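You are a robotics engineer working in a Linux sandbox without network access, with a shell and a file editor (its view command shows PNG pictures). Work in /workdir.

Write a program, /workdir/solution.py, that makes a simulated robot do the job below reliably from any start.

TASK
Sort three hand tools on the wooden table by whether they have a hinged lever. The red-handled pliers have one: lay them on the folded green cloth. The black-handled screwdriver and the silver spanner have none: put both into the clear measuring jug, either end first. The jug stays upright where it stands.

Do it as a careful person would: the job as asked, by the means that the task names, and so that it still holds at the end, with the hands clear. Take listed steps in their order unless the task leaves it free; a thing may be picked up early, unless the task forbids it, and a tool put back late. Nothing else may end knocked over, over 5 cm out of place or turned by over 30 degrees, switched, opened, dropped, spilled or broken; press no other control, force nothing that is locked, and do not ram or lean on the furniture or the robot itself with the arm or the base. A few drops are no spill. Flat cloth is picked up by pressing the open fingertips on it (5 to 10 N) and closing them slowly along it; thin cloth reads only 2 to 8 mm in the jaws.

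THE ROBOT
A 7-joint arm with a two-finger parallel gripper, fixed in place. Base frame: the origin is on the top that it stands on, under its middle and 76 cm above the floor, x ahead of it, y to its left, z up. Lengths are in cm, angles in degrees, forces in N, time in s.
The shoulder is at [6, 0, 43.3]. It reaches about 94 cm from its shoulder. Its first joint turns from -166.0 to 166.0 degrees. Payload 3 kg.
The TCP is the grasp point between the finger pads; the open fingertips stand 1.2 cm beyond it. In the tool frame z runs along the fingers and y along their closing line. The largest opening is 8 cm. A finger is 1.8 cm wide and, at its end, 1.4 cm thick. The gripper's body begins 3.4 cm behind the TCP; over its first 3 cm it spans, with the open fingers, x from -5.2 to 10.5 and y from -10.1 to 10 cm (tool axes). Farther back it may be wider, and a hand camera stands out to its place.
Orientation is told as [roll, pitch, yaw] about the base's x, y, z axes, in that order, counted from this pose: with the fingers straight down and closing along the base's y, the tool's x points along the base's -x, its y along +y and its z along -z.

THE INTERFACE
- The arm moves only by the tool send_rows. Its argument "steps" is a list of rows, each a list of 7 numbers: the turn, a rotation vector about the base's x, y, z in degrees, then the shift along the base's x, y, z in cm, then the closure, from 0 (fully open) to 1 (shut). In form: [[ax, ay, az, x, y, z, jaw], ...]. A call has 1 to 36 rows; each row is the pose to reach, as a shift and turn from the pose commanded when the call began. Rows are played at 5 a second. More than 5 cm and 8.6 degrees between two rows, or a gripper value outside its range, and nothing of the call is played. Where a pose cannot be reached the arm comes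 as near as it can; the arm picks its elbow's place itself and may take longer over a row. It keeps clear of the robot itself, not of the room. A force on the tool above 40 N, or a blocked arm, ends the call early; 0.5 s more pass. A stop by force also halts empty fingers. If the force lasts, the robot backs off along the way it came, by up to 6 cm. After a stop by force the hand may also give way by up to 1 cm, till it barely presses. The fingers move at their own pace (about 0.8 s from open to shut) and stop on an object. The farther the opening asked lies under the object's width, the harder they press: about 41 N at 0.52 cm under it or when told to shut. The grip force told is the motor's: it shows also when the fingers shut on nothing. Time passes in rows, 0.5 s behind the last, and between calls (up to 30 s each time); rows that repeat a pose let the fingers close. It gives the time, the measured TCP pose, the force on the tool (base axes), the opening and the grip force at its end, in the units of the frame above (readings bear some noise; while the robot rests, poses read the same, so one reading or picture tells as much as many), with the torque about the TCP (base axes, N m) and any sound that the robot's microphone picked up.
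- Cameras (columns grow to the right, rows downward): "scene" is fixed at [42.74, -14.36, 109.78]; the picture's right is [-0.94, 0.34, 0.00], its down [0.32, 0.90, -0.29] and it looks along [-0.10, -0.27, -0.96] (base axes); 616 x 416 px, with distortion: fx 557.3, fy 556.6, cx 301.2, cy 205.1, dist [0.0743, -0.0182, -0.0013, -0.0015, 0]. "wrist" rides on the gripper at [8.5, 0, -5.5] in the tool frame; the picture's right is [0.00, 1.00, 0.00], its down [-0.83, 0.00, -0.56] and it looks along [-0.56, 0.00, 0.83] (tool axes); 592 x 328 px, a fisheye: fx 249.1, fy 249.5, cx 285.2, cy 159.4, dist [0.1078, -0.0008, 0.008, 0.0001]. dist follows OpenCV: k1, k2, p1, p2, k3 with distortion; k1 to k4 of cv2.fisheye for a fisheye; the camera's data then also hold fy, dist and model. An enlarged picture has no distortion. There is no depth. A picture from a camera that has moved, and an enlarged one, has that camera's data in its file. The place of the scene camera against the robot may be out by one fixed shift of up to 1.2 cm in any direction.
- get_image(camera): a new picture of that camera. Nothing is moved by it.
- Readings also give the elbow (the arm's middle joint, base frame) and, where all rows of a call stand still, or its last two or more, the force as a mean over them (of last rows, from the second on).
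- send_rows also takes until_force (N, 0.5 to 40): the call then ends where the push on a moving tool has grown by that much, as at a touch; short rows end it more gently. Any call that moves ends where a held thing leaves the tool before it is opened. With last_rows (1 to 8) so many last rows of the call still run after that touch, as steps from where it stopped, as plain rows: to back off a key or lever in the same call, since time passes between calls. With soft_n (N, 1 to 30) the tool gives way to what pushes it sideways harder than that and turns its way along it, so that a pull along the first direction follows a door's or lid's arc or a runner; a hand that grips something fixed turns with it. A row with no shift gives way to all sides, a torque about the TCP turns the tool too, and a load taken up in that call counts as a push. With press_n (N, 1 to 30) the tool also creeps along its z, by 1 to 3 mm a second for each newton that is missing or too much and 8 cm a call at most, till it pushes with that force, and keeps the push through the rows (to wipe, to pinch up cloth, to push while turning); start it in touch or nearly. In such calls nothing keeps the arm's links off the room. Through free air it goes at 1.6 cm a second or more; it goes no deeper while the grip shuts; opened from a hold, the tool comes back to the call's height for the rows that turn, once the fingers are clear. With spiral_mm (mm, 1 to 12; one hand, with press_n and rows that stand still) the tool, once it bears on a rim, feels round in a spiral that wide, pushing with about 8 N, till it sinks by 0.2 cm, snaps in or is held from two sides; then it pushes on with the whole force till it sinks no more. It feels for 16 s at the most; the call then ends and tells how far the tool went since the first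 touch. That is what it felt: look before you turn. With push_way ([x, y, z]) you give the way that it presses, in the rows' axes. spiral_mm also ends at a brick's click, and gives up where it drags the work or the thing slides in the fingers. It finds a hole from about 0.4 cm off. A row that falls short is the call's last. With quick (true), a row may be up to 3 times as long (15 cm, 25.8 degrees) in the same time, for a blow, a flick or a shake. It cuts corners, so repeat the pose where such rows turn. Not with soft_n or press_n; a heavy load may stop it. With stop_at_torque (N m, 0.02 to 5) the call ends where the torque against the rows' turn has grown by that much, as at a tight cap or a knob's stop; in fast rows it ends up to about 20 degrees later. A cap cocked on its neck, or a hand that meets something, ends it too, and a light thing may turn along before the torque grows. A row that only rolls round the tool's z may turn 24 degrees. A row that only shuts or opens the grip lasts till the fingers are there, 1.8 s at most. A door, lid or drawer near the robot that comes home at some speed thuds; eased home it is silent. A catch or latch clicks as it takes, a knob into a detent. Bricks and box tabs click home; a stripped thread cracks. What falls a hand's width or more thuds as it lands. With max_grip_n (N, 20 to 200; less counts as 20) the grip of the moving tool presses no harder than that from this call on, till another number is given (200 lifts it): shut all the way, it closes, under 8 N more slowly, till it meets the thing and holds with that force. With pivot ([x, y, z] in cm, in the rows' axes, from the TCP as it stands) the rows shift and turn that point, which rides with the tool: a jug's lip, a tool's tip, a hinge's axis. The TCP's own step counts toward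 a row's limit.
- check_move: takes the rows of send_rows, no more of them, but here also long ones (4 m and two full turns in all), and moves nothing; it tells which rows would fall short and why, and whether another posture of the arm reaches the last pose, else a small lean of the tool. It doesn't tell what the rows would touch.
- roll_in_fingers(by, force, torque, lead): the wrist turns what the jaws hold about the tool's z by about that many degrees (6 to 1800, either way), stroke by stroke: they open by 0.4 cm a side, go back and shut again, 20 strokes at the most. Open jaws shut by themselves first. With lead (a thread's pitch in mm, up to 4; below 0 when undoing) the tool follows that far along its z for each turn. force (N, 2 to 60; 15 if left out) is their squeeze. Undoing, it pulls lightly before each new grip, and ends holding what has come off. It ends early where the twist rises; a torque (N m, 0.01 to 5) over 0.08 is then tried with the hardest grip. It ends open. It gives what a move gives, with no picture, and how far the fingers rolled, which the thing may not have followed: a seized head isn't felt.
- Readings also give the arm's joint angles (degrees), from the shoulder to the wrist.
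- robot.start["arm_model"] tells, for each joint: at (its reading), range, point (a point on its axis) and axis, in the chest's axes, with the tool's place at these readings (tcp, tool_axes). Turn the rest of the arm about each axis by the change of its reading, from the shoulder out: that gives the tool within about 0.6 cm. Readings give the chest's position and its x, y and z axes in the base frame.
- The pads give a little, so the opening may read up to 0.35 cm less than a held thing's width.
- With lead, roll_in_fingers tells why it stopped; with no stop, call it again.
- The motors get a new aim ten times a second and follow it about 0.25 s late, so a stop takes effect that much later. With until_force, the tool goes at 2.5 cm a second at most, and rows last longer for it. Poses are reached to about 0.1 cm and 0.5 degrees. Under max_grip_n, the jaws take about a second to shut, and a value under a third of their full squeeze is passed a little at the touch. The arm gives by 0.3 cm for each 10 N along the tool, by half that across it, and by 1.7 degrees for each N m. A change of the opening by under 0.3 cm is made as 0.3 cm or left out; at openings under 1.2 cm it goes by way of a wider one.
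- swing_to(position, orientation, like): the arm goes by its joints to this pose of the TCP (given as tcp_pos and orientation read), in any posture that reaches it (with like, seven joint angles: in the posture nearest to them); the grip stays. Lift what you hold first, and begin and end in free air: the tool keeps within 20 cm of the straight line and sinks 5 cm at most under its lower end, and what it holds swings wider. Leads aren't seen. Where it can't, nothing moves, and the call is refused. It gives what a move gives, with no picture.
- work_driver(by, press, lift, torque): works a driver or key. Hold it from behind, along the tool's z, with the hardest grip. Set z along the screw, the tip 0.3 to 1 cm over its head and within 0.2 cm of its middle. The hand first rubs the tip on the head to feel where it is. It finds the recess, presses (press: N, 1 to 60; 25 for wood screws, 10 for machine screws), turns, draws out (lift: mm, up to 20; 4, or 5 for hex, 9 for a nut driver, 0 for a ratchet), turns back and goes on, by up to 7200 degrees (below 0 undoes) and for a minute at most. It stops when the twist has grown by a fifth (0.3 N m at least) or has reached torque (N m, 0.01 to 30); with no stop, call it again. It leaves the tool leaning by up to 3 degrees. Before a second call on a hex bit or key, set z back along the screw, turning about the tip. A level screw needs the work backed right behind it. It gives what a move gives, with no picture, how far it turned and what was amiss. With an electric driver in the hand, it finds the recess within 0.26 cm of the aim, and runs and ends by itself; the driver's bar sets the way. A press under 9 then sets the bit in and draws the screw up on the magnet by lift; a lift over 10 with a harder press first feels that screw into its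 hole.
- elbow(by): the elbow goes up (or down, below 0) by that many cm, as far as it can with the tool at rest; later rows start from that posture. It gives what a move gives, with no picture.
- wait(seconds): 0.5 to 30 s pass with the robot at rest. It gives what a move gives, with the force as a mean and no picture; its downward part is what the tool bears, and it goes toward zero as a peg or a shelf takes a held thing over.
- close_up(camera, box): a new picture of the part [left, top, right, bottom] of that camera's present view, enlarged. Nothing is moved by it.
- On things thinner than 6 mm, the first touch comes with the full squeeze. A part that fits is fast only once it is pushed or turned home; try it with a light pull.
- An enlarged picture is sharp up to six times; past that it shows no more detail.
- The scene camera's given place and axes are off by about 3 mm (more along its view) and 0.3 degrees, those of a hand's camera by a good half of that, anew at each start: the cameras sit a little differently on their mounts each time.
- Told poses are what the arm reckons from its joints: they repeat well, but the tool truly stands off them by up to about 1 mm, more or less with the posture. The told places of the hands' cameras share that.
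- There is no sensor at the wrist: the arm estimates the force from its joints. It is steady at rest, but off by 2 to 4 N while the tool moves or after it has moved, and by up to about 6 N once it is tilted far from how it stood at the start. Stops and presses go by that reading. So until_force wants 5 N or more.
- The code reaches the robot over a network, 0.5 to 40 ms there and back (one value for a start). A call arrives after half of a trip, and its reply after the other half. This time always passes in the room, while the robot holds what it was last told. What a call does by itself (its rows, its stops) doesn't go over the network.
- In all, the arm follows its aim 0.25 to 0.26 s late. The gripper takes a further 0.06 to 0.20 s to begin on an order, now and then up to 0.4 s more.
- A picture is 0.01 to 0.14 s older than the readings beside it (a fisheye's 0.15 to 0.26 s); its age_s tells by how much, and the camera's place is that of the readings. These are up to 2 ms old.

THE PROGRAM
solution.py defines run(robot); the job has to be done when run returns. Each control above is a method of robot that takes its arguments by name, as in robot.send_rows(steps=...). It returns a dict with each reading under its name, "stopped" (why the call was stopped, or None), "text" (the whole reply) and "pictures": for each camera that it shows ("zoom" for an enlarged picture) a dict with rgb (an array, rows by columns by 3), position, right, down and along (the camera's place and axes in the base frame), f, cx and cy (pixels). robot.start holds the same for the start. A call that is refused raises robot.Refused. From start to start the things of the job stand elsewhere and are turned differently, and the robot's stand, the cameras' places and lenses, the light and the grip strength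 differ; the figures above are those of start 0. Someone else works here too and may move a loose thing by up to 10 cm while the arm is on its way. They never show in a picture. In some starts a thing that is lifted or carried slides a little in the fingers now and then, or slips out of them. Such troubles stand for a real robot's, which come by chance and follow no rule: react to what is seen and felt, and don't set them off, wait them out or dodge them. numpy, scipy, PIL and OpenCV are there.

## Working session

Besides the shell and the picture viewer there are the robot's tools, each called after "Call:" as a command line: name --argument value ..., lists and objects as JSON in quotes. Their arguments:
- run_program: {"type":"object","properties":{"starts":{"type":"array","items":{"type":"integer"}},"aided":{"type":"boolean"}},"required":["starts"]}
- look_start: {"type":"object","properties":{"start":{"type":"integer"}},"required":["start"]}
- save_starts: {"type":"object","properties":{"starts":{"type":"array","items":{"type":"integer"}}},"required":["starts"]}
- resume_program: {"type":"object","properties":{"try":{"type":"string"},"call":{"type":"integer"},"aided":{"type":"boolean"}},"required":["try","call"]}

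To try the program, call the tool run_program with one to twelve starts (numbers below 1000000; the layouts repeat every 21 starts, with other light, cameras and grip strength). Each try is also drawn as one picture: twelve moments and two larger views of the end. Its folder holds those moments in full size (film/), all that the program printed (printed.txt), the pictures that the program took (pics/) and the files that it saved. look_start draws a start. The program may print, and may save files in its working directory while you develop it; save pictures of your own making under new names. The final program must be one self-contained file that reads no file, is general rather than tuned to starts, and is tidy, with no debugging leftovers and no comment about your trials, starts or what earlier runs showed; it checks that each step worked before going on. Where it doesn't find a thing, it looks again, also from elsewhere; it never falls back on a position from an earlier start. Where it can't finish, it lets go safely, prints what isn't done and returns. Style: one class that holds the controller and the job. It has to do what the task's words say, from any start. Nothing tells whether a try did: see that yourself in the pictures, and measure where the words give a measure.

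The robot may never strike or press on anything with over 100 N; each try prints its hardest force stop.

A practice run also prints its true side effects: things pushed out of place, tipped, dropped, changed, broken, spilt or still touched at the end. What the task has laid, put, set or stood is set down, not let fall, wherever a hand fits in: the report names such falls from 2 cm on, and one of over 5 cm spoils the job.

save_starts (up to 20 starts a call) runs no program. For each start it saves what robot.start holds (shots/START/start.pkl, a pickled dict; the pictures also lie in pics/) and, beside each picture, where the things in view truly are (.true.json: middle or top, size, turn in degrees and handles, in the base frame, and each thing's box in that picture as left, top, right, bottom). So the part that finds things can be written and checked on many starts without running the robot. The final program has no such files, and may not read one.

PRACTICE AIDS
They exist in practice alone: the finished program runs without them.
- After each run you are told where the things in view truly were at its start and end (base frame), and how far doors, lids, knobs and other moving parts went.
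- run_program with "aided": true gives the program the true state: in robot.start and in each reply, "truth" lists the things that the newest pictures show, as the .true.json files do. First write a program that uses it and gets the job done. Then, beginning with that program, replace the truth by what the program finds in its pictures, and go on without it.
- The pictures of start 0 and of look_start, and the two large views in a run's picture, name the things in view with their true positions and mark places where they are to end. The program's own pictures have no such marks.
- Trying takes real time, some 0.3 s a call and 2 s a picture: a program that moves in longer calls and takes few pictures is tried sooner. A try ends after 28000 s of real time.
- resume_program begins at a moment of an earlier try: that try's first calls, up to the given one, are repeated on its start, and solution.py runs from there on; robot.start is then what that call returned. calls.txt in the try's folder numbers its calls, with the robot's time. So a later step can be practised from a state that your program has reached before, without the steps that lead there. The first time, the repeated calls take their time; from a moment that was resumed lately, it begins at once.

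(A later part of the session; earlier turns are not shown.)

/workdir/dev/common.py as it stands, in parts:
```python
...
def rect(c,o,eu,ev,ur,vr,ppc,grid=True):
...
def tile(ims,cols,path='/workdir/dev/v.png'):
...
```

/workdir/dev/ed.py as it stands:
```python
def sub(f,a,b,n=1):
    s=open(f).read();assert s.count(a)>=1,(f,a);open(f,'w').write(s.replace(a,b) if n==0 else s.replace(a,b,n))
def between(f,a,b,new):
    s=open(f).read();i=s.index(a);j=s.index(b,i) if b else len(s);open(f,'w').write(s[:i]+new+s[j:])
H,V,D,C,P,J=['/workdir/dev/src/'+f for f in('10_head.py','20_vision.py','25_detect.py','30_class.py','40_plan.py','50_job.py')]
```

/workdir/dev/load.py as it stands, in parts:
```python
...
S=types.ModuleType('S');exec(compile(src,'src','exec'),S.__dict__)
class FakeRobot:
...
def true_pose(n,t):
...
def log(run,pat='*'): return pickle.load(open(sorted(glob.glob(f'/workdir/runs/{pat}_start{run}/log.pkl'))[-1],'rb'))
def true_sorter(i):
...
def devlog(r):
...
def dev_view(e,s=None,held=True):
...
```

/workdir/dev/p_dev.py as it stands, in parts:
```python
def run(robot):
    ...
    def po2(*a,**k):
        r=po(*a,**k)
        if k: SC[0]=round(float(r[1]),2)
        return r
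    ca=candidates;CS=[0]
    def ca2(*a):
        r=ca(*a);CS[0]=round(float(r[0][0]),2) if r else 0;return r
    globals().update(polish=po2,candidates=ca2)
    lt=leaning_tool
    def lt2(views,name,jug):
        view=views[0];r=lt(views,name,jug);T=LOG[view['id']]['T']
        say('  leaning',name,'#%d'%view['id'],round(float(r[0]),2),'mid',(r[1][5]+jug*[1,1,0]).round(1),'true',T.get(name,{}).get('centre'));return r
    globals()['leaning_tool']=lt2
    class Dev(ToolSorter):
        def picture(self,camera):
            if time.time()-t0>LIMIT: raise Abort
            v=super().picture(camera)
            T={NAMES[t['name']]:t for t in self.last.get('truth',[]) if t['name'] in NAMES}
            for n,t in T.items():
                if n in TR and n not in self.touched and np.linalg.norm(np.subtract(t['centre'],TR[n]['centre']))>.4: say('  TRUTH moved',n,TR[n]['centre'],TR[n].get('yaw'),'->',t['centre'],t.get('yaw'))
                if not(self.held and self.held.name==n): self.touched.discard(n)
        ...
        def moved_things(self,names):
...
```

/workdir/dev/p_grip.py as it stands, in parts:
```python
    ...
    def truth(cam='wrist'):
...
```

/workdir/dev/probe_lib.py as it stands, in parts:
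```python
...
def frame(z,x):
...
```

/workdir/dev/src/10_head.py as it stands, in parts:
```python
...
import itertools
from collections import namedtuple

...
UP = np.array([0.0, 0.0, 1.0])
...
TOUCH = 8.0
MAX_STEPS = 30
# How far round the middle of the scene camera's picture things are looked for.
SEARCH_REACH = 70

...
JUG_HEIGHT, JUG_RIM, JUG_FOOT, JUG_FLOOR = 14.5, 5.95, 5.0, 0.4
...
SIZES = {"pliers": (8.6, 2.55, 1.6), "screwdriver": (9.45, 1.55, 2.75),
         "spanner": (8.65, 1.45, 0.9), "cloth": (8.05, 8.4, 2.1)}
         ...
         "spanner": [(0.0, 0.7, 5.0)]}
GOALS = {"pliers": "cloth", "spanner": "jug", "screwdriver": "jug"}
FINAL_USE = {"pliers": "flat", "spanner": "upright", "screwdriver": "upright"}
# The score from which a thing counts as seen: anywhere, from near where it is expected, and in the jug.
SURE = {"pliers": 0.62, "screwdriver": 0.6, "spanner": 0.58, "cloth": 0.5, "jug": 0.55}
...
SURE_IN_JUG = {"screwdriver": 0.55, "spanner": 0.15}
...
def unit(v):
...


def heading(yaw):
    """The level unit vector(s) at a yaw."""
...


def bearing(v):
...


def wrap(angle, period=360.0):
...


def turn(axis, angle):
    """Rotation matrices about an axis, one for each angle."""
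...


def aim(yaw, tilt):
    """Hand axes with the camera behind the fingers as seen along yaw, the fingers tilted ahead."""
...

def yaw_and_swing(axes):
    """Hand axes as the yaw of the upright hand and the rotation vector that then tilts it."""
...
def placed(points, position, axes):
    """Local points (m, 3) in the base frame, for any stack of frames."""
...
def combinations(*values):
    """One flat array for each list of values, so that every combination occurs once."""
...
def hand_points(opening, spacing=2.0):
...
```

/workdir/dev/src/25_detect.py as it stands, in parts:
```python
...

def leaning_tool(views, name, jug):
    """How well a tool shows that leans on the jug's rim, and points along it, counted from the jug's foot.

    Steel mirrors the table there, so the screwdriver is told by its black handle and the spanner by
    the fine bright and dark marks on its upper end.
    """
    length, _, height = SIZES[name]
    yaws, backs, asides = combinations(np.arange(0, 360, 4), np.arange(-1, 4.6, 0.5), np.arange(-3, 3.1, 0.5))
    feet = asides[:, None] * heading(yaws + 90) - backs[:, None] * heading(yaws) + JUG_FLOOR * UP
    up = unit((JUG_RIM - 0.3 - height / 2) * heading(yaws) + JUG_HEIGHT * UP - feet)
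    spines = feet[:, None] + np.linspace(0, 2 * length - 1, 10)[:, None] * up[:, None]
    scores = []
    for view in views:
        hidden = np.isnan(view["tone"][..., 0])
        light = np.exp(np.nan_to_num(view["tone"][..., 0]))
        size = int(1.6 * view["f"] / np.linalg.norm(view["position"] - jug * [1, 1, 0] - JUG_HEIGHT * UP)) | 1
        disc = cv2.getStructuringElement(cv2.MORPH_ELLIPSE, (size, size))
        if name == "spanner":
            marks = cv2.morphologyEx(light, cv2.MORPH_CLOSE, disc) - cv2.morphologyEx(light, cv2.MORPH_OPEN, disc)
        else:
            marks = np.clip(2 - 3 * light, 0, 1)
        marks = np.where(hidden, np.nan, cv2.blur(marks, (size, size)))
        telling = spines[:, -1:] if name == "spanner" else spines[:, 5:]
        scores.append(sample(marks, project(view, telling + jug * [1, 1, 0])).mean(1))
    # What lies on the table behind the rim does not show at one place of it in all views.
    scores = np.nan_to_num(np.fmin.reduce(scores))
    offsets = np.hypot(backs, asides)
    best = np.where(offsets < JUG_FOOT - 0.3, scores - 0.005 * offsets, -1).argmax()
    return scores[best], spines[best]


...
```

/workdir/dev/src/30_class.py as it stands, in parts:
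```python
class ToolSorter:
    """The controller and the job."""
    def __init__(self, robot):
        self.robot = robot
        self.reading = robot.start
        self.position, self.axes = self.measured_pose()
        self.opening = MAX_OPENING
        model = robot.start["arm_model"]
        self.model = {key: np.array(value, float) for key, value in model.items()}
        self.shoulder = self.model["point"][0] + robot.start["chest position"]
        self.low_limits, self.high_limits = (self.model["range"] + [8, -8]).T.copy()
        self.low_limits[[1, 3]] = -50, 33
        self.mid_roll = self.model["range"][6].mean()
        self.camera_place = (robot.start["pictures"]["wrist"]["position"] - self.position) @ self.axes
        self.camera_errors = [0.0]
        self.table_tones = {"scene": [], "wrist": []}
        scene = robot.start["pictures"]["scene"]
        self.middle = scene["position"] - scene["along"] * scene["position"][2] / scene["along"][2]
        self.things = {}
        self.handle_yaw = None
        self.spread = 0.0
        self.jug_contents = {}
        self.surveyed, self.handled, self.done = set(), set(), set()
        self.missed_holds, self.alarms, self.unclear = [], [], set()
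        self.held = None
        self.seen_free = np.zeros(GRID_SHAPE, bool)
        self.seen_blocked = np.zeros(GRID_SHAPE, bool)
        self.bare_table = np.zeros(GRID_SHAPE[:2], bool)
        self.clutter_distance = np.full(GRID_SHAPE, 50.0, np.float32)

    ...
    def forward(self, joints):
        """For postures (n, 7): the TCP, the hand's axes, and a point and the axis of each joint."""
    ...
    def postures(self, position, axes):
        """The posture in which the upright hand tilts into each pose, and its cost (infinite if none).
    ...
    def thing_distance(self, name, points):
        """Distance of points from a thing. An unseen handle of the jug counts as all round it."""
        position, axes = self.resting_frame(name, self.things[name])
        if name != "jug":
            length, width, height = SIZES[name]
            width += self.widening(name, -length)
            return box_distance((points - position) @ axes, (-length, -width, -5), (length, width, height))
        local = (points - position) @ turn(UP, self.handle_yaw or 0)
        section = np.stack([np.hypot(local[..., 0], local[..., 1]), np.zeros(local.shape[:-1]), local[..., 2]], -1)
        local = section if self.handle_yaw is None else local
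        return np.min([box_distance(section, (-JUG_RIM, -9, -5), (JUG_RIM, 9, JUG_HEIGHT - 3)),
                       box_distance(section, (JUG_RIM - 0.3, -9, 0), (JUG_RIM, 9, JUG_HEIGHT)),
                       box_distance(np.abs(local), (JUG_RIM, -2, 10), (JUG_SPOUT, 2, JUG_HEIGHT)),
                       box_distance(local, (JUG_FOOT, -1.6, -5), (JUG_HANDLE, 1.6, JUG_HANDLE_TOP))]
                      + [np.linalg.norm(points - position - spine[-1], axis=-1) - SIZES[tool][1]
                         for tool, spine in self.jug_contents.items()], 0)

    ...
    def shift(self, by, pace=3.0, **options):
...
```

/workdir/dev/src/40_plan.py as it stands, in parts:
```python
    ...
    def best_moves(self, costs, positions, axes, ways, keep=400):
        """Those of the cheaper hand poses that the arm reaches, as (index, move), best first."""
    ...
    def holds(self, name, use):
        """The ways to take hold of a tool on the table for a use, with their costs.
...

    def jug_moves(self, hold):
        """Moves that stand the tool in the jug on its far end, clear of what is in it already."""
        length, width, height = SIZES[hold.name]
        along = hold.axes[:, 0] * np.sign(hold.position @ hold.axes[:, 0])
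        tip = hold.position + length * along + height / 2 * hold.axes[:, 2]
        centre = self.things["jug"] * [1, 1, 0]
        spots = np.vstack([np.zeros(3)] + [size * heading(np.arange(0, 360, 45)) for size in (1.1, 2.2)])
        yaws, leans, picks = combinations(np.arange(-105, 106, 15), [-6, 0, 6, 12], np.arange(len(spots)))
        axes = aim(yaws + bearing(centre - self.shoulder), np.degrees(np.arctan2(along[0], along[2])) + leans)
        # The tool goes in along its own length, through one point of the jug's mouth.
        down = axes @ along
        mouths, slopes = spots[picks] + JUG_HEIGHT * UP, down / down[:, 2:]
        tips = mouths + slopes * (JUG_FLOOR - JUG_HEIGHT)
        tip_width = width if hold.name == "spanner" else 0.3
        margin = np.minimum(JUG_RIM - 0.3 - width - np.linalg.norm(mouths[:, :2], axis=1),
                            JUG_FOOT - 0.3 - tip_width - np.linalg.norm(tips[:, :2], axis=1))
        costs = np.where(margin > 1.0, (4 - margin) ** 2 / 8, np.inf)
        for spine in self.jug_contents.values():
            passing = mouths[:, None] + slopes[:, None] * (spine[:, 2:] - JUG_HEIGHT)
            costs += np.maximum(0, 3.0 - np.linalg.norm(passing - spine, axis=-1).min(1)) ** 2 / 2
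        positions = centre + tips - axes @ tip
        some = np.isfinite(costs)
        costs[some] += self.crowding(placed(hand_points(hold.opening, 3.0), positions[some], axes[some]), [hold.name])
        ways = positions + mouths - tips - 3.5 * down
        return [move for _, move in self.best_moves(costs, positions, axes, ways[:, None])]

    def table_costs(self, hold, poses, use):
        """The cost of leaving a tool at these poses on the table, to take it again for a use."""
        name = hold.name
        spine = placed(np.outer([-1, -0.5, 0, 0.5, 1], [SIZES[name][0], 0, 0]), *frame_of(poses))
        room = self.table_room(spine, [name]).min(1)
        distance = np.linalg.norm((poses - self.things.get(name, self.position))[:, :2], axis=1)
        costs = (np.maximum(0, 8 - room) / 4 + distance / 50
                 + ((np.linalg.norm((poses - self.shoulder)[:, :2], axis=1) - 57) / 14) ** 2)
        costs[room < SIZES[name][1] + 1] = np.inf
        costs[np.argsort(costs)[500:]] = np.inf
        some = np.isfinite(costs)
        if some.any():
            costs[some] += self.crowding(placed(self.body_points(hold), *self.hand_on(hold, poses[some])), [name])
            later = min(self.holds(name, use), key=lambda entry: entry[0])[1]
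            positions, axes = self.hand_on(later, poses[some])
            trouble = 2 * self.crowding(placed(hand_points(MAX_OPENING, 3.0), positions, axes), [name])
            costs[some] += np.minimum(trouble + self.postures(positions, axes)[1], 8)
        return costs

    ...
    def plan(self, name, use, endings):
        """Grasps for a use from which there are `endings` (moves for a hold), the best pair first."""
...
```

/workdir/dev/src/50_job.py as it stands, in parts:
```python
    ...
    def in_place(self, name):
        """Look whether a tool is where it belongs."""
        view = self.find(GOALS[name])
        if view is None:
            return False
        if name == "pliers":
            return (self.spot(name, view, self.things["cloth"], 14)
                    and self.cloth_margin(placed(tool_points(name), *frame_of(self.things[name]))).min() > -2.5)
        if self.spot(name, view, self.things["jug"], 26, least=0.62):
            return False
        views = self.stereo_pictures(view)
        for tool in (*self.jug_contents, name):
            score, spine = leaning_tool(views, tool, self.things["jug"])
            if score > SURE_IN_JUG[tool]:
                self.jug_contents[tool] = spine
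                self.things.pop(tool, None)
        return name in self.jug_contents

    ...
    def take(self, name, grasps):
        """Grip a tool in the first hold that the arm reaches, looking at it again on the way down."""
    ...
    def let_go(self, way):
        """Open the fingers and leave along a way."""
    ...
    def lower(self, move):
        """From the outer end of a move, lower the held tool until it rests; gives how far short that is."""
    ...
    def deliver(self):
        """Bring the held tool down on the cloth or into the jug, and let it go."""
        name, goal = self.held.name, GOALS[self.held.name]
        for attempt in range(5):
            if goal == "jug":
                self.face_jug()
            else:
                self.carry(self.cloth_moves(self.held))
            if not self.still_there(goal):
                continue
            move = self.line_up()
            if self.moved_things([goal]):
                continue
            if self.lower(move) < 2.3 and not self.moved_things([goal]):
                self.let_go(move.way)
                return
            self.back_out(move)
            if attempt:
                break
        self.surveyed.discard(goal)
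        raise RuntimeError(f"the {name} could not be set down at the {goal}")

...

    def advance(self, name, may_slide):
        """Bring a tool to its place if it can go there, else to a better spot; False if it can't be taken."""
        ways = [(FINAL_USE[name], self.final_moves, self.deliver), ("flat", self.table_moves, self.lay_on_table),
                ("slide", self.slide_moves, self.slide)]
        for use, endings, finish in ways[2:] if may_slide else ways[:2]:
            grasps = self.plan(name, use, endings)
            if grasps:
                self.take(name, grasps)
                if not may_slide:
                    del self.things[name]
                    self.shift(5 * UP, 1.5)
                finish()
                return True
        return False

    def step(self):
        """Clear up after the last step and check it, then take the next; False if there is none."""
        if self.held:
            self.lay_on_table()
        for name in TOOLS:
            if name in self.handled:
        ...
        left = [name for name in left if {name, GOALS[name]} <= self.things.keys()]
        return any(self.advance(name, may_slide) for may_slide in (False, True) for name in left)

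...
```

View /workdir/runs/024_start35/film.png

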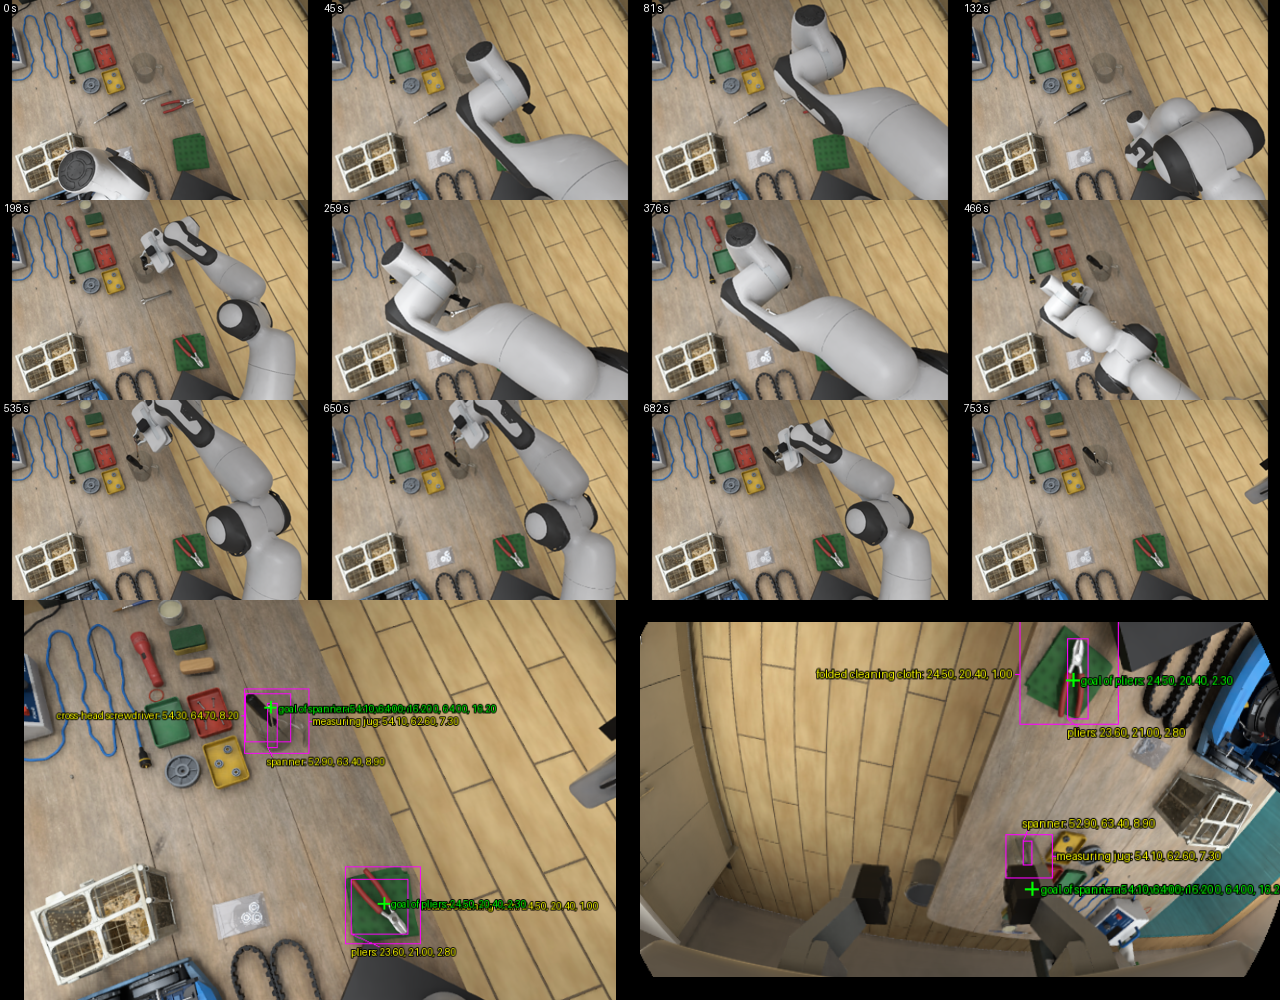

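```bash
cd /workdir/dev; cat > t_rest.py <<'E'
from load import *
import warnings;warnings.simplefilter('ignore')
np.set_printoptions(suppress=True,precision=1,linewidth=200)
first=True
for f in sorted(glob.glob('/workdir/runs/0%s*/log.pkl'%sys.argv[1])):
    r=f.split('/')[-2];L=devlog(r);seen=set()
    for k,e in enumerate(L[:-2]):
        if 'in_place' in e['stack'] and 'stereo_pictures' not in e['stack'] and 'stereo_pictures' in L[k+1]['stack'] and 'jug' in e['T']:
            j=true_pose('jug',e['T']['jug']);s=S.ToolSorter(FakeRobot(e['start']));[dev_view(x,s) for x in L[2:6]];vs=[dev_view(x,s) for x in L[k:k+3]]
            held=[x for x in L[:k] if x['held']][-1];hy=S.yaw_and_swing(held['pose'][1])[0]
            for n in('spanner','screwdriver'):
                t=e['T'].get(n)
                if t and 5<t['centre'][2]<12 and n not in seen:
                    if first: print(t);first=False
                    seen.add(n);c=np.array(t['centre'])-j*[1,1,0];ty=t['yaw']+180;sc,sp=S.leaning_tool(vs,n,e['things']['jug'])
                    print(r,k,n[:4],'z',c[2],'along,aside',(c@S.turn(S.UP,ty))[:2],'top-hand %4.0f'%S.wrap(ty-hy),'size',t.get('size'),'| est top yaw err %4.0f'%S.wrap(S.bearing(sp[-1])-ty),'foot',(sp[0]@S.turn(S.UP,ty))[:2],'%.2f'%sc)
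E
python t_rest.py '[12]'
```

```text
{'name': 'spanner', 'centre': [96.0, -1.9, 8.5], 'size': [17.4, 3.0, 0.9], 'yaw': 36.0, 'tilt': 113, 'foot_top_z': [0.3, 16.7], 'handles': [[95.9, -1.8, 8.4]]}
021_start11 37 span z 8.5 along,aside [2.5 0.2] top-hand -174 size [17.4, 3.0, 0.9] | est top yaw err   13 foot [-4.6  0. ] 0.19
021_start13 32 span z 8.5 along,aside [ 3.6 -0.2] top-hand  -77 size [17.4, 3.0, 0.9] | est top yaw err    2 foot [1.  0.6] 0.18
021_start13 45 scre z 8.5 along,aside [ 0.4 -0.2] top-hand    3 size [18.9, 3.2, 2.7] | est top yaw err   -1 foot [-2.5 -0.9] 0.98
021_start20 52 span z 8.6 along,aside [ 2.8 -0.2] top-hand  -91 size [17.4, 3.0, 0.9] | est top yaw err    2 foot [-0.5  0.5] 0.46
021_start20 65 scre z 8.5 along,aside [0.3 0.2] top-hand -164 size [18.9, 3.2, 2.7] | est top yaw err   -0 foot [-3.5  0.9] 0.94
023_start14 32 scre z 9.5 along,aside [2.4 0.2] top-hand -154 size [18.9, 3.2, 2.7] | est top yaw err    3 foot [1.  0.6] 0.92
023_start16 27 scre z 8.5 along,aside [0.3 0.2] top-hand -120 size [18.9, 3.2, 2.7] | est top yaw err    6 foot [-4.2  0.9] 0.97
023_start16 45 span z 8.4 along,aside [ 1.7 -1.8] top-hand   -9 size [17.4, 3.0, 0.9] | est top yaw err  -11 foot [-1.6 -0.2] 0.34
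023_start23 32 span z 8.6 along,aside [ 2.8 -0.3] top-hand  -12 size [17.4, 3.0, 0.9] | est top yaw err   -4 foot [ 1.  -0.1] 0.17
023_start3 33 span z 8.6 along,aside [2.8 0.2] top-hand  -93 size [17.4, 3.0, 0.9] | est top yaw err    3 foot [0.5 0. ] 0.31
023_start3 50 scre z 8.5 along,aside [0.2 0. ] top-hand   -5 size [18.9, 3.2, 2.7] | est top yaw err   -1 foot [-2.5  0. ] 0.94
023_start41 52 span z 8.2 along,aside [ 1.6 -0.3] top-hand  172 size [17.4, 3.0, 0.9] | est top yaw err   -3 foot [-3.5  0.7] 0.24
023_start41 65 scre z 9.5 along,aside [ 2.  -2.2] top-hand  171 size [18.9, 3.2, 2.7] | est top yaw err  -26 foot [ 0.9 -0.4] 0.80
023_start7 21 span z 8.6 along,aside [ 2.8 -0.2] top-hand  -90 size [17.4, 3.0, 0.9] | est top yaw err    6 foot [0.9 0.6] 0.28
023_start7 40 scre z 8.6 along,aside [ 0.2 -0.5] top-hand -154 size [18.9, 3.2, 2.7] | est top yaw err  -10 foot [-3.5 -1.8] 0.84
024_start25 27 span z 8.6 along,aside [2.8 0. ] top-hand  -94 size [17.4, 3.0, 0.9] | est top yaw err    8 foot [-2.1  0.7] 0.41
024_start25 35 scre z 8.5 along,aside [0.2 0.2] top-hand    4 size [18.9, 3.2, 2.7] | est top yaw err    9 foot [-4.1  0.3] 0.96
024_start32 37 span z 8.7 along,aside [ 3.1 -0.8] top-hand -148 size [17.4, 3.0, 0.9] | est top yaw err   -2 foot [-0.5  0. ] 0.28
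024_start35 27 scre z 8.2 along,aside [0.7 0. ] top-hand  -33 size [18.9, 3.2, 2.7] | est top yaw err    6 foot [ 0.1 -1. ] 0.99
024_start35 78 span z 8.9 along,aside [-1.4  0.2] top-hand  -95 size [17.4, 3.0, 0.9] | est top yaw err -125 foot [0. 0.] 0.09
024_start44 32 span z 8.6 along,aside [ 2.8 -0.4] top-hand   -8 size [17.4, 3.0, 0.9] | est top yaw err   -4 foot [ 1.  -0.1] 0.23
024_start44 40 scre z 8.5 along,aside [0.4 0.2] top-hand    8 size [18.9, 3.2, 2.7] | est top yaw err    9 foot [-1.9 -0.8] 0.95
024_start62 26 span z 8.7 along,aside [ 3.  -0.3] top-hand  -89 size [17.4, 3.0, 0.9] | est top yaw err   -4 foot [0. 0.] 0.33
024_start62 39 scre z 8.5 along,aside [ 0.3 -0.2] top-hand   -0 size [18.9, 3.2, 2.7] | est top yaw err   -2 foot [-1.6 -0.9] 0.93
```

```bash
cd /workdir/dev; cat > /tmp/a.py <<'E'
import sys;sys.path.insert(0,'/workdir/dev')
from load import *
ims=[]
for r,ks in(('024_start35',(78,79,80)),('024_start32',(37,38,39))):
  L=devlog(r)
  for k in ks:
    e=L[k];j=e['things']['jug'];ims.append(rect(e['view'],[j[0],j[1],14],[1,0,0],[0,-1,0],(-12,12),(-12,12),12,False))
  print(e['T']['spanner'],e['T']['screwdriver'],j)
tile(ims,6)
E
python /tmp/a.py
```

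```text
{'name': 'spanner', 'centre': [52.9, 63.4, 8.9], 'size': [17.4, 3.0, 0.9], 'yaw': -147.0, 'tilt': 90, 'foot_top_z': [0.1, 17.8], 'handles': [[52.8, 63.4, 8.9]]} {'name': 'cross-head screwdriver', 'centre': [54.3, 64.7, 8.2], 'size': [18.9, 3.2, 2.7], 'yaw': -91.0, 'tilt': 62, 'foot_top_z': [-0.7, 17.1]} [54.25039344 63.82170664  0.        ]
{'name': 'spanner', 'centre': [95.7, -2.6, 8.7], 'size': [17.4, 3.0, 0.9], 'yaw': 62.0, 'tilt': 106, 'foot_top_z': [0.1, 17.3], 'handles': [[95.6, -2.6, 8.6]]} {'name': 'cross-head screwdriver', 'centre': [78.2, 31.2, 1.4], 'size': [18.9, 3.2, 2.7], 'yaw': -87.0, 'tilt': 0, 'foot_top_z': [0.0, 2.8]} [98.02715601 -0.11474103  0.        ]
```

View /workdir/dev/v.png

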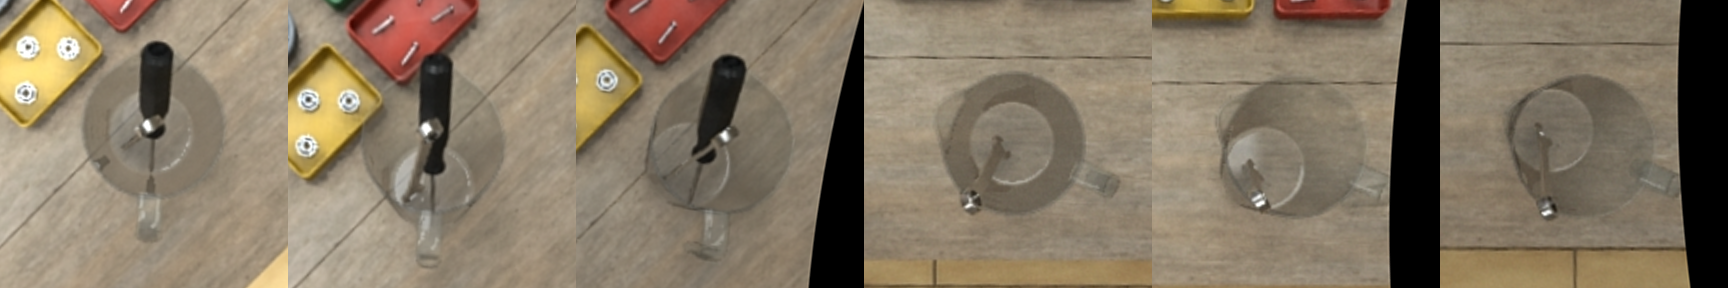

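```bash
cd /workdir/dev; cat > e1.py <<'E'
from ed import *
between(D,'def leaning_tool(','    scores = []','''def standing_tool(views, name, jug):
    """How well a tool shows that stands in the jug, and where its top is, counted from the jug's foot.

    Steel mirrors the table there, so the screwdriver is told by its black handle and the spanner by
    the fine bright and dark marks on its upper end.
    """
    length, _, height = SIZES[name]
    yaws, insets, backs, asides = combinations(np.arange(0, 360, 5), np.arange(0, 5, 0.7),
                                               np.arange(-1, 4.6, 0.7), np.arange(-3, 3.1, 1.0))
    feet = asides[:, None] * heading(yaws + 90) - backs[:, None] * heading(yaws) + JUG_FLOOR * UP
    up = unit((JUG_RIM - 0.3 - height / 2 - insets[:, None]) * heading(yaws) + JUG_HEIGHT * UP - feet)
    spines = feet[:, None] + np.linspace(0, 2 * length - 1, 10)[:, None] * up[:, None]
''')
sub(D,'''scores - 0.005 * offsets, -1).argmax()
    return scores[best], spines[best]''','''scores - 0.005 * (offsets + insets), -1).argmax()
    return scores[best], spines[best, -1]''')
sub(H,'''GOALS = {''','''# The tools that go into the jug as chains of balls: distance from the lower end, offset to the side, radius.
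BALLS = {"spanner": np.array([(0.8, -1, 0.5), (0.8, 1, 0.5), (4, 0, 0.7), (6.5, 0, 0.6), (9, 0, 0.6), (11.5, 0, 0.6),
                              (14, 0, 0.6), (16.3, 0, 1.05)]),
         "screwdriver": np.array([(0.3, 0, 0.3), (3, 0, 0.3), (6, 0, 0.3), (9.2, 0, 1.2), (12, 0, 1.55),
                                  (15, 0, 1.55), (17.6, 0, 1.5)])}
GOALS = {''')
sub(H,"MAX_STEPS = 30\n","MAX_STEPS = 30\nMAX_RELOCATIONS = 5\n")
sub(H,"from collections import namedtuple","from collections import Counter, namedtuple")
sub(C,'''[np.linalg.norm(points - position - spine[-1], axis=-1) - SIZES[tool][1]
                         for tool, spine in self.jug_contents.items()], 0)''','''[np.linalg.norm(points - position - top, axis=-1) - BALLS[tool][-1, 2]
                         for tool, top in self.jug_contents.items()], 0)''')
sub(C,"        self.jug_contents = {}\n","        self.jug_contents, self.jug_snags = {}, []\n        self.relocations = Counter()\n")
between(P,"    def jug_moves(","    def table_costs(",'''    def jug_obstacles(self):
        """Balls (x, y, z, radius) in the jug, counted from its foot, that a tool has to pass.

        The lower end of a tool in it may have stayed near the middle or slid on to the far wall.
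        """
        balls = [np.append(snag, 1.0) for snag in self.jug_snags]
        for (tool, top), back in itertools.product(self.jug_contents.items(), (-0.5, 2.0, 4.5)):
            along = unit(top + back * unit(top * [1, 1, 0]) - JUG_FLOOR * UP)
            balls += [np.append(top - (BALLS[tool][-1, 0] - x) * along, radius) for x, _, radius in BALLS[tool]]
        return np.reshape(balls, (-1, 4))

    @staticmethod
    def lower_end(hold):
        """The held tool's far end and the direction toward it, in the tool frame."""
        length, _, height = SIZES[hold.name]
        along = hold.axes[:, 0] * np.sign(hold.position @ hold.axes[:, 0])
        return hold.position + length * along + height / 2 * hold.axes[:, 2], along

    def jug_moves(self, hold):
        """Moves that stand the tool in the jug on its far end, clear of what is in it already."""
        tip, along = self.lower_end(hold)
        centre, balls = self.things["jug"] * [1, 1, 0], BALLS[hold.name]
        spots = np.vstack([np.zeros(3)] + [size * heading(np.arange(0, 360, 30)) for size in (1.2, 2.2, 3.0)])
        yaws, leans, picks = combinations(np.arange(-105, 106, 15), [-6, 0, 6, 12], np.arange(len(spots)))
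        axes = aim(yaws + bearing(centre - self.shoulder), np.degrees(np.arctan2(along[0], along[2])) + leans)
        # The tool goes in along its own length, through one point of the jug's mouth.
        down = axes @ along
        mouths, slopes = spots[picks] + JUG_HEIGHT * UP, (down / down[:, 2:])[:, None]
        tips = mouths + slopes[:, 0] * (JUG_FLOOR - JUG_HEIGHT)
        inside = tips[:, None] - balls[:, :1] * down[:, None] + balls[:, 1:2] * axes[:, None, :, 1]
        entering = inside + slopes * (JUG_HEIGHT - inside[..., 2:])
        walls = np.interp(inside[..., 2], [0, JUG_HEIGHT], [JUG_FOOT, JUG_RIM])
        # Brushing the wall does less harm than meeting the rim.
        margin = np.minimum(JUG_RIM - 0.3 - np.linalg.norm(entering[..., :2], axis=-1),
                            walls + 0.3 - np.linalg.norm(inside[..., :2], axis=-1))
        margin = (margin - balls[:, 2]).min(1)
        costs = np.where(margin > 1.2, np.maximum(0, 4 - margin) ** 2 / 8, np.inf)
        obstacles = self.jug_obstacles()
        passing = inside[:, :, None] + slopes[:, None] * np.maximum(obstacles[:, 2] - inside[..., 2:], 0)[..., None]
        gaps = np.linalg.norm(passing - obstacles[:, :3], axis=-1) - obstacles[:, 3] - balls[:, 2:]
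        costs += 1.5 * np.maximum(0, 1.5 - gaps.min((1, 2), initial=np.inf)) ** 2
        some, moves = np.flatnonzero(np.isfinite(costs)), []
        ways = centre + mouths - axes @ tip - 3.5 * down
        # If the hand cannot come down all the way, the tool is let go just over the jug's floor.
        for short in (0.0, 0.9, 1.7):
            positions = (centre + tips - axes @ tip - short * down)[some]
            crowding = self.crowding(placed(hand_points(hold.opening, 3.0), positions, axes[some]), [hold.name])
            moves += self.best_moves(costs[some] + crowding + short ** 2, positions, axes[some], ways[some, None])
            if any(move.cost < 2.5 + short for _, move in moves):
                break
        return sorted((move for _, move in moves), key=lambda move: move.cost)

''')
sub(J,'''            score, spine = leaning_tool(views, tool, self.things["jug"])
            if score > SURE_IN_JUG[tool]:
                self.jug_contents[tool] = spine''','''            score, top = standing_tool(views, tool, self.things["jug"])
            if score > SURE_IN_JUG[tool]:
                self.jug_contents[tool] = top''')
sub(J,'''            if self.lower(move) < 2.3 and not self.moved_things([goal]):
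                self.let_go(move.way)
                return
''','''            if self.lower(move) > 2.3:
                if goal == "jug":
                    tip = self.position + self.axes @ self.lower_end(self.held)[0]
                    self.jug_snags.append(tip - self.things["jug"] * [1, 1, 0])
            elif not self.moved_things([goal]):
                self.let_go(move.way)
                self.jug_snags.clear()
                return
''')
between(J,"    def advance(","    def step(",'''    def advance(self, name, use):
        """Take a tool for a use and bring it to its place or to a better spot; False if it can't be taken."""
        final = use == "deliver"
        grip, endings, finish = {"deliver": (FINAL_USE[name], self.final_moves, self.deliver),
                                 "lay aside": ("flat", self.table_moves, self.lay_on_table),
                                 "slide": ("slide", self.slide_moves, self.slide)}[use]
        grasps = self.plan(name, grip, endings) if final or self.relocations[name] < MAX_RELOCATIONS else []
        if not grasps:
            return False
        self.take(name, grasps)
        self.relocations[name] += not final
        if use != "slide":
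            del self.things[name]
            self.shift(5 * UP, 1.5)
        finish()
        return True

''')
sub(J,'''        return any(self.advance(name, may_slide) for may_slide in (False, True) for name in left)''','''        return any(self.advance(name, use) for name, use in ORDER if name in left)''')
sub(H,'''# The score from which''','''# What is tried first. The screwdriver's tip finds its way past the spanner more easily than the reverse.
ORDER = [("pliers", "deliver"), ("pliers", "lay aside"), ("spanner", "deliver"), ("spanner", "lay aside"),
         ("spanner", "slide"), ("screwdriver", "deliver"), ("screwdriver", "lay aside"), ("screwdriver", "slide"),
         ("pliers", "slide")]
# The score from which''')
s=open('p_dev.py').read()
s=s.replace("lt=leaning_tool","lt=standing_tool").replace("globals()['leaning_tool']","globals()['standing_tool']").replace("'mid',(r[1][5]+jug*[1,1,0]).round(1)","'top',(r[1]+jug*[1,1,0]).round(1)")
open('p_dev.py','w').write(s)
E
python e1.py; sed -i "s/sc,sp=S.leaning_tool/sc,sp=S.standing_tool/; s/S.bearing(sp\[-1\])-ty),'foot',(sp\[0\]@S.turn(S.UP,ty))\[:2\]/S.bearing(sp)-ty),'top',sp@S.turn(S.UP,ty),t.get('foot_top_z')/; s/'size',t.get('size'),//; s/if t and 5</if not(t and 5<t['centre'][2]<12) and n not in seen: print('   absent',n,'%.2f'%S.standing_tool(vs,n,e['things']['jug'])[0],end='')\n                if t and 5</" t_rest.py; python t_rest.py '[12]' | cut -c1-150
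```

```text
{'name': 'spanner', 'centre': [96.0, -1.9, 8.5], 'size': [17.4, 3.0, 0.9], 'yaw': 36.0, 'tilt': 113, 'foot_top_z': [0.3, 16.7], 'handles': [[95.9, -1.
021_start11 37 span z 8.5 along,aside [2.5 0.2] top-hand -174 | est top yaw err    9 top [ 4.7  0.8 15. ] [0.3, 16.7] 0.20
   absent screwdriver 0.08021_start13 32 span z 8.5 along,aside [ 3.6 -0.2] top-hand  -77 | est top yaw err    0 top [ 5.7 -0.  16. ] [-0.1, 17.1] 0.1
   absent screwdriver 0.00021_start13 45 scre z 8.5 along,aside [ 0.4 -0.2] top-hand    3 | est top yaw err   -2 top [ 4.4 -0.2 17.6] [-0.3, 17.3] 0.9
   absent spanner 0.13   absent screwdriver 0.00021_start20 52 span z 8.6 along,aside [ 2.8 -0.2] top-hand  -91 | est top yaw err    1 top [ 5.6  0.1 
   absent screwdriver 0.00021_start20 65 scre z 8.5 along,aside [0.3 0.2] top-hand -164 | est top yaw err   -4 top [ 3.7 -0.3 17.6] [-0.6, 17.6] 0.94
   absent spanner 0.10023_start14 32 scre z 9.5 along,aside [2.4 0.2] top-hand -154 | est top yaw err    7 top [ 5.   0.6 17.8] [-0.2, 19.1] 0.92
   absent spanner 0.24023_start16 27 scre z 8.5 along,aside [0.3 0.2] top-hand -120 | est top yaw err    2 top [ 3.8  0.1 17.6] [-0.6, 17.6] 0.98
023_start16 45 span z 8.4 along,aside [ 1.7 -1.8] top-hand   -9 | est top yaw err  -11 top [ 5.3 -1.  15. ] [0.1, 16.8] 0.34
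023_start23 32 span z 8.6 along,aside [ 2.8 -0.3] top-hand  -12 | est top yaw err   -5 top [ 5.6 -0.5 15.8] [0.2, 17.0] 0.17
   absent screwdriver 0.01023_start3 33 span z 8.6 along,aside [2.8 0.2] top-hand  -93 | est top yaw err    2 top [ 5.6  0.2 15.8] [-0.1, 17.3] 0.31
   absent screwdriver 0.01023_start3 50 scre z 8.5 along,aside [0.2 0. ] top-hand   -5 | est top yaw err   -6 top [ 4.3 -0.5 17.8] [-0.3, 17.3] 0.95
023_start41 52 span z 8.2 along,aside [ 1.6 -0.3] top-hand  172 | est top yaw err   -9 top [ 4.9 -0.8 16. ] [0.3, 16.1] 0.24
   absent screwdriver 0.04023_start41 65 scre z 9.5 along,aside [ 2.  -2.2] top-hand  171 | est top yaw err  -23 top [ 4.6 -2.  17.8] [0.0, 19.1] 0.81
023_start7 21 span z 8.6 along,aside [ 2.8 -0.2] top-hand  -90 | est top yaw err    6 top [ 5.6  0.6 16. ] [-0.1, 17.3] 0.28
   absent screwdriver 0.00023_start7 40 scre z 8.6 along,aside [ 0.2 -0.5] top-hand -154 | est top yaw err   -0 top [ 4.5 -0.  16.5] [-0.4, 17.5] 0.86
024_start25 27 span z 8.6 along,aside [2.8 0. ] top-hand  -94 | est top yaw err    7 top [ 5.3  0.7 14.9] [-0.1, 17.3] 0.40
   absent screwdriver 0.01024_start25 35 scre z 8.5 along,aside [0.2 0.2] top-hand    4 | est top yaw err    4 top [ 2.5  0.2 18.2] [-0.6, 17.6] 0.98
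024_start32 37 span z 8.7 along,aside [ 3.1 -0.8] top-hand -148 | est top yaw err   -2 top [ 5.6 -0.2 15.5] [0.1, 17.3] 0.28
   absent screwdriver 0.01   absent spanner 0.10024_start35 27 scre z 8.2 along,aside [0.7 0. ] top-hand  -33 | est top yaw err    7 top [ 5.2  0.6 17
024_start35 78 span z 8.9 along,aside [-1.4  0.2] top-hand  -95 | est top yaw err   42 top [ 1.   0.9 16.5] [0.1, 17.8] 0.32
024_start44 32 span z 8.6 along,aside [ 2.8 -0.4] top-hand   -8 | est top yaw err   -4 top [ 5.6 -0.4 16. ] [0.2, 16.9] 0.23
   absent screwdriver 0.02024_start44 40 scre z 8.5 along,aside [0.4 0.2] top-hand    8 | est top yaw err    8 top [ 4.2  0.6 18. ] [-0.3, 17.3] 0.98
024_start62 26 span z 8.7 along,aside [ 3.  -0.3] top-hand  -89 | est top yaw err   -2 top [ 5.6 -0.2 15.8] [-0.1, 17.4] 0.33
   absent screwdriver 0.01024_start62 39 scre z 8.5 along,aside [ 0.3 -0.2] top-hand   -0 | est top yaw err    0 top [ 4.3  0.  17.8] [-0.5, 17.5] 0.9
```

```bash
cd /workdir/dev; cat > e1.py <<'E'
from ed import *
sub(D,"scores = np.nan_to_num(np.fmin.reduce(scores))","scores = np.nan_to_num(np.fmin.reduce(scores)) * (1 - 0.08 * insets)")
sub(D,"scores - 0.005 * (offsets + insets), -1)","scores - 0.005 * offsets, -1)")
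E
python e1.py; python t_rest.py '[12]' | grep -o "absent [a-z]* 0...\|[0-9]* s[a-z]* z.*" | awk '/absent/{printf "%s %s; ",substr($2,1,4),$3;next}{printf "[%s %s] ",$2,$NF}'; echo
cat > t_jm.py <<'E'
from load import *
import time,warnings;warnings.simplefilter('ignore')
np.set_printoptions(suppress=True,precision=1,linewidth=200)
for i in map(int,sys.argv[1:]):
    s=true_sorter(i);j=s.things['jug'];s.things={'jug':j};b=S.bearing(j*[1,1,0]-s.shoulder)
    print('layout',i,'r %.0f'%np.linalg.norm((j-s.shoulder)[:2]),'handle rel %.0f'%S.wrap(j[2]-b))
    for n,o,top in(('spanner',None,0),('screwdriver','spanner',(5.6,15.8)),('spanner','screwdriver',(5,17.6))):
        H=[h for c,h in s.holds(n,'upright') if abs(c-{'spanner':0,'screwdriver':.2}[n])<.01][0];out=[];t0=time.time()
        for y in(range(0,360,45) if o else [0]):
            s.jug_contents={o:top[0]*S.heading(b+y)+top[1]*S.UP} if o else {}
            m=s.jug_moves(H)
            if m:
                tip=m[0].position+m[0].axes@s.lower_end(H)[0]-j*[1,1,0];out.append('%.1f/%.1f'%(m[0].cost,tip[2]-.4))
            else: out.append('--')
        print('  ',n[:4],out,'%.1fs'%((time.time()-t0)/len(out)))
E
python t_jm.py 11 10 9 4 14 0
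```

```text
[span 0.18] scre 0.08; [span 0.18] scre 0.00; [scre 0.98] span 0.13; scre 0.00; [span 0.46] scre 0.00; [scre 0.94] span 0.10; [scre 0.92] span 0.23; [scre 0.97] [span 0.34] [span 0.17] scre 0.01; [span 0.31] scre 0.01; [scre 0.94] [span 0.23] scre 0.04; [scre 0.81] [span 0.28] scre 0.00; [scre 0.83] [span 0.40] scre 0.01; [scre 0.96] [span 0.28] scre 0.01; span 0.10; [scre 0.99] [span 0.23] [span 0.23] scre 0.02; [scre 0.94] [span 0.33] scre 0.01; [scre 0.93] 
layout 11 r 92 handle rel -24
   span ['1.8/-0.0'] 0.2s
   scre ['2.6/-0.0', '2.1/-0.0', '2.2/-0.0', '3.2/0.9', '4.5/0.9', '3.1/0.9', '2.2/-0.0', '2.1/-0.0'] 0.3s
   span ['3.5/0.9', '2.5/0.9', '2.5/0.9', '3.6/0.9', '--', '3.6/0.9', '2.5/0.9', '2.4/0.9'] 0.4s
layout 10 r 91 handle rel 8
   span ['1.2/-0.0'] 0.1s
   scre ['2.0/0.0', '1.8/-0.0', '1.7/-0.0', '2.5/-0.0', '3.4/0.9', '2.3/-0.0', '1.7/-0.0', '1.8/-0.0'] 0.2s
   span ['3.8/0.9', '2.7/0.9', '2.7/0.9', '3.7/0.9', '--', '3.9/0.9', '2.8/0.9', '2.7/0.9'] 0.4s
layout 9 r 92 handle rel -2
   span ['1.6/-0.0'] 0.2s
   scre ['2.5/0.0', '1.9/-0.0', '2.1/-0.0', '2.9/0.9', '4.1/0.9', '3.1/0.9', '2.1/-0.0', '1.8/-0.0'] 0.3s
   span ['3.3/0.9', '2.5/0.9', '2.5/0.9', '3.8/0.9', '--', '3.5/0.9', '2.6/0.9', '2.5/0.9'] 0.3s
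layout 4 r 90 handle rel -22
   span ['1.0/-0.0'] 0.2s
   scre ['1.8/-0.0', '1.5/-0.0', '1.7/-0.0', '2.1/-0.0', '2.9/0.9', '2.0/-0.0', '1.7/-0.0', '1.6/-0.0'] 0.2s
   span ['3.4/0.9', '2.8/0.9', '2.7/0.9', '2.8/0.9', '--', '2.9/0.9', '2.8/0.9', '2.7/0.9'] 0.3s
layout 14 r 74 handle rel -124
   span ['0.7/0.0'] 0.1s
   scre ['1.5/0.0', '1.6/-0.0', '1.6/0.0', '1.6/0.0', '1.6/-0.0', '1.6/-0.0', '1.6/-0.0', '1.6/0.0'] 0.2s
   span ['2.4/0.9', '2.8/0.9', '3.1/0.9', '2.4/0.9', '2.5/0.9', '3.7/0.9', '4.0/0.9', '2.8/0.9'] 0.3s
layout 0 r 74 handle rel -173
   span ['0.7/0.0'] 0.1s
   scre ['1.6/-0.0', '1.6/0.0', '1.7/-0.0', '1.6/0.0', '1.6/-0.0', '1.6/-0.0', '1.7/-0.0', '1.6/-0.0'] 0.2s
   span ['2.4/0.9', '2.6/0.9', '2.9/0.9', '2.5/0.9', '2.6/0.9', '3.6/0.9', '4.1/0.9', '2.9/0.9'] 0.3s
```

```bash
cd /workdir/dev; sed -i 's/for short in (0.0, 0.9, 1.7):/for short in (0.0, 0.9, 1.7, 2.8):/' src/40_plan.py; cat > /tmp/a.py <<'E'
import sys;sys.path.insert(0,'/workdir/dev')
from load import *
import warnings;warnings.simplefilter('ignore')
s=S.ToolSorter(FakeRobot(11))
for r in(40,48,55,92,94,96,98,100):
    s.things={'jug':np.array([6+r,0,0.])};s.handle_yaw=90;o=[]
    for n in('spanner','screwdriver'):
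        for c,H in s.holds(n,'upright'):
            if H.opening>H.width+2:
                m=s.jug_moves(H);o.append('%s %.1f'%(n[:2],m[0].cost) if m else '--')
    print(r,o)
for i in range(21):
    T=truth(i);print(i,round(np.linalg.norm(true_pose('jug',T['jug'])[:2]-[6,0])),end='; ')
E
python /tmp/a.py; cd ..; grep -h "TRUTH moved" runs/0[12]*/dev.txt | grep "jug\|cloth" | cut -c1-110 | head -20
```

```text
40 ['sp 0.6', 'sp 0.7', 'sp 0.8', 'sc 0.9', 'sc 1.0', 'sc 1.2', 'sc 0.6', 'sc 0.8', 'sc 0.8']
48 ['sp 0.6', 'sp 0.7', 'sp 0.8', 'sc 0.9', 'sc 1.0', 'sc 1.2', 'sc 0.6', 'sc 0.8', 'sc 0.8']
55 ['sp 0.6', 'sp 0.7', 'sp 0.8', 'sc 0.9', 'sc 1.0', 'sc 1.2', 'sc 0.6', 'sc 0.8', 'sc 0.8']
92 ['sp 1.5', 'sp 1.7', 'sp 1.7', 'sc 2.8', 'sc 3.0', 'sc 2.7', 'sc 1.9', 'sc 2.1', 'sc 1.8']
94 ['sp 4.4', 'sp 3.4', 'sp 5.4', '--', '--', '--', '--', '--', 'sc 10.7']
96 ['--', '--', '--', '--', '--', '--', '--', '--', '--']
98 ['--', '--', '--', '--', '--', '--', '--', '--', '--']
100 ['--', '--', '--', '--', '--', '--', '--', '--', '--']
0 74; 1 73; 2 75; 3 80; 4 90; 5 86; 6 84; 7 90; 8 86; 9 92; 10 91; 11 92; 12 87; 13 79; 14 74; 15 87; 16 83; 17 88; 18 74; 19 85; 20 68;   213   TRUTH moved jug [71.6, 24.5, 7.3] 14.0 -> [71.2, 25.7, 7.3] 5.0
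  322   TRUTH moved jug [52.4, 56.9, 7.3] -71.0 -> [52.1, 57.2, 7.3] -75.0
  437   TRUTH moved jug [52.1, 57.2, 7.3] -75.0 -> [52.2, 58.5, 7.3] -80.0
  471   TRUTH moved jug [52.2, 58.5, 7.3] -80.0 -> [52.4, 59.0, 7.3] -81.0
  554   TRUTH moved jug [52.4, 59.0, 7.3] -81.0 -> [52.7, 60.2, 7.3] -85.0
  586   TRUTH moved jug [52.7, 60.2, 7.3] -85.0 -> [52.9, 60.6, 7.3] -86.0
  670   TRUTH moved jug [52.9, 60.6, 7.3] -86.0 -> [53.3, 61.6, 7.3] -90.0
  682   TRUTH moved jug [53.3, 61.6, 7.3] -90.0 -> [54.1, 62.6, 7.3] -92.0
```

```bash
cd /workdir/dev; sed -i 's/np.arange(-105, 106, 15), \[-6, 0, 6, 12\], np.arange(len(spots)))/np.arange(-105, 106, 15), np.arange(-6, 25, 6), np.arange(len(spots)))/' src/40_plan.py; python /tmp/a.py | head -8; cd ..; cat runs/0[12]*/dev.txt | grep "TRUTH moved" | python -c "
import sys,re,numpy as np
for l in sys.stdin:
    a,b=[np.array(eval(x)) for x in re.findall(r'\[.*?\]',l)]
    if np.linalg.norm(a-b)>2.5 and a[2]<7.5: print(l.split()[3],round(np.linalg.norm(a-b),1),end='; ')
"
```

```text
40 ['sp 0.6', 'sp 0.7', 'sp 0.8', 'sc 0.9', 'sc 1.0', 'sc 1.2', 'sc 0.6', 'sc 0.8', 'sc 0.8']
48 ['sp 0.6', 'sp 0.7', 'sp 0.8', 'sc 0.9', 'sc 1.0', 'sc 1.2', 'sc 0.6', 'sc 0.8', 'sc 0.8']
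55 ['sp 0.6', 'sp 0.7', 'sp 0.8', 'sc 0.9', 'sc 1.0', 'sc 1.2', 'sc 0.6', 'sc 0.8', 'sc 0.8']
92 ['sp 1.5', 'sp 1.7', 'sp 1.7', 'sc 2.8', 'sc 3.0', 'sc 2.7', 'sc 1.9', 'sc 2.1', 'sc 1.8']
94 ['sp 4.4', 'sp 3.4', 'sp 5.4', '--', '--', '--', '--', '--', 'sc 10.0']
96 ['--', '--', '--', '--', '--', '--', '--', '--', '--']
98 ['--', '--', '--', '--', '--', '--', '--', '--', '--']
100 ['--', '--', '--', '--', '--', '--', '--', '--', '--']
pliers 8.9; spanner 7.1; spanner 7.7; spanner 5.8; spanner 6.4; screwdriver 16.9; spanner 8.9; pliers 6.8; 
```

```bash
cd /workdir/dev; cat > /tmp/b.py <<'E'
import sys;sys.path.insert(0,'/workdir/dev')
from load import *
import warnings;warnings.simplefilter('ignore')
np.set_printoptions(suppress=True,precision=1,linewidth=200)
s=S.ToolSorter(FakeRobot(11))
q=np.random.uniform(s.low_limits,s.high_limits,(20000,7));q[:,3]=33
t,h,p,d=s.forward(q);print('wrist',np.linalg.norm(p[:,4]-s.shoulder,axis=1).max(),np.linalg.norm(p[0,4]-t[0]),((p[:3,5]-t[:3])[:,None]@h[:3])[:,0],((p[:3,4]-t[:3])[:,None]@h[:3])[:,0],np.linalg.norm(t-21*h[:,:,2]-s.shoulder,axis=1).max())
for tilt in(53,59,65,71,77):
    rs=np.arange(80,104.);pos=np.c_[6+rs,0*rs,0*rs+17];ax=np.tile(S.aim(0,tilt),(len(rs),1,1));j,c=s.postures(pos,ax);k=np.isfinite(c).sum()-1;print(tilt,rs[k],j[k],c[k-3:k+1],np.linalg.norm(pos[k]-21*ax[k][:,2]-s.shoulder))
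E
python /tmp/b.py
```

```text
wrist 71.83005146081068 22.493056566793783 [[ -3.5   8.1 -20.7]
 [  8.7   1.  -20.7]
 [  7.9  -3.9 -20.7]] [[ -3.5   8.1 -20.7]
 [  8.7   1.  -20.7]
 [  7.9  -3.9 -20.7]] 80.64323142131747
53 90.0 [-0.  84.1  0.  41.9  0.   1.  -0. ] [1.  1.  1.  1.1] 74.50383150028956
59 87.0 [ -0.   76.3   0.   61.   -0.  -16.4   0. ] [1.4 1.3 1.1 1.1] 70.7275017191409
65 83.0 [ -0.   71.6   0.   72.2   0.  -25.   -0. ] [inf inf inf inf] 66.31067013332752
71 80.0 [ 18.   57.9 -29.5 101.7 -46.5 -25.   61.9] [] 63.2275046648711
77 103.0 [ -1.7  91.  -33.6  33.  -57.1 -10.6  87.4] [] 85.32389261069144
```

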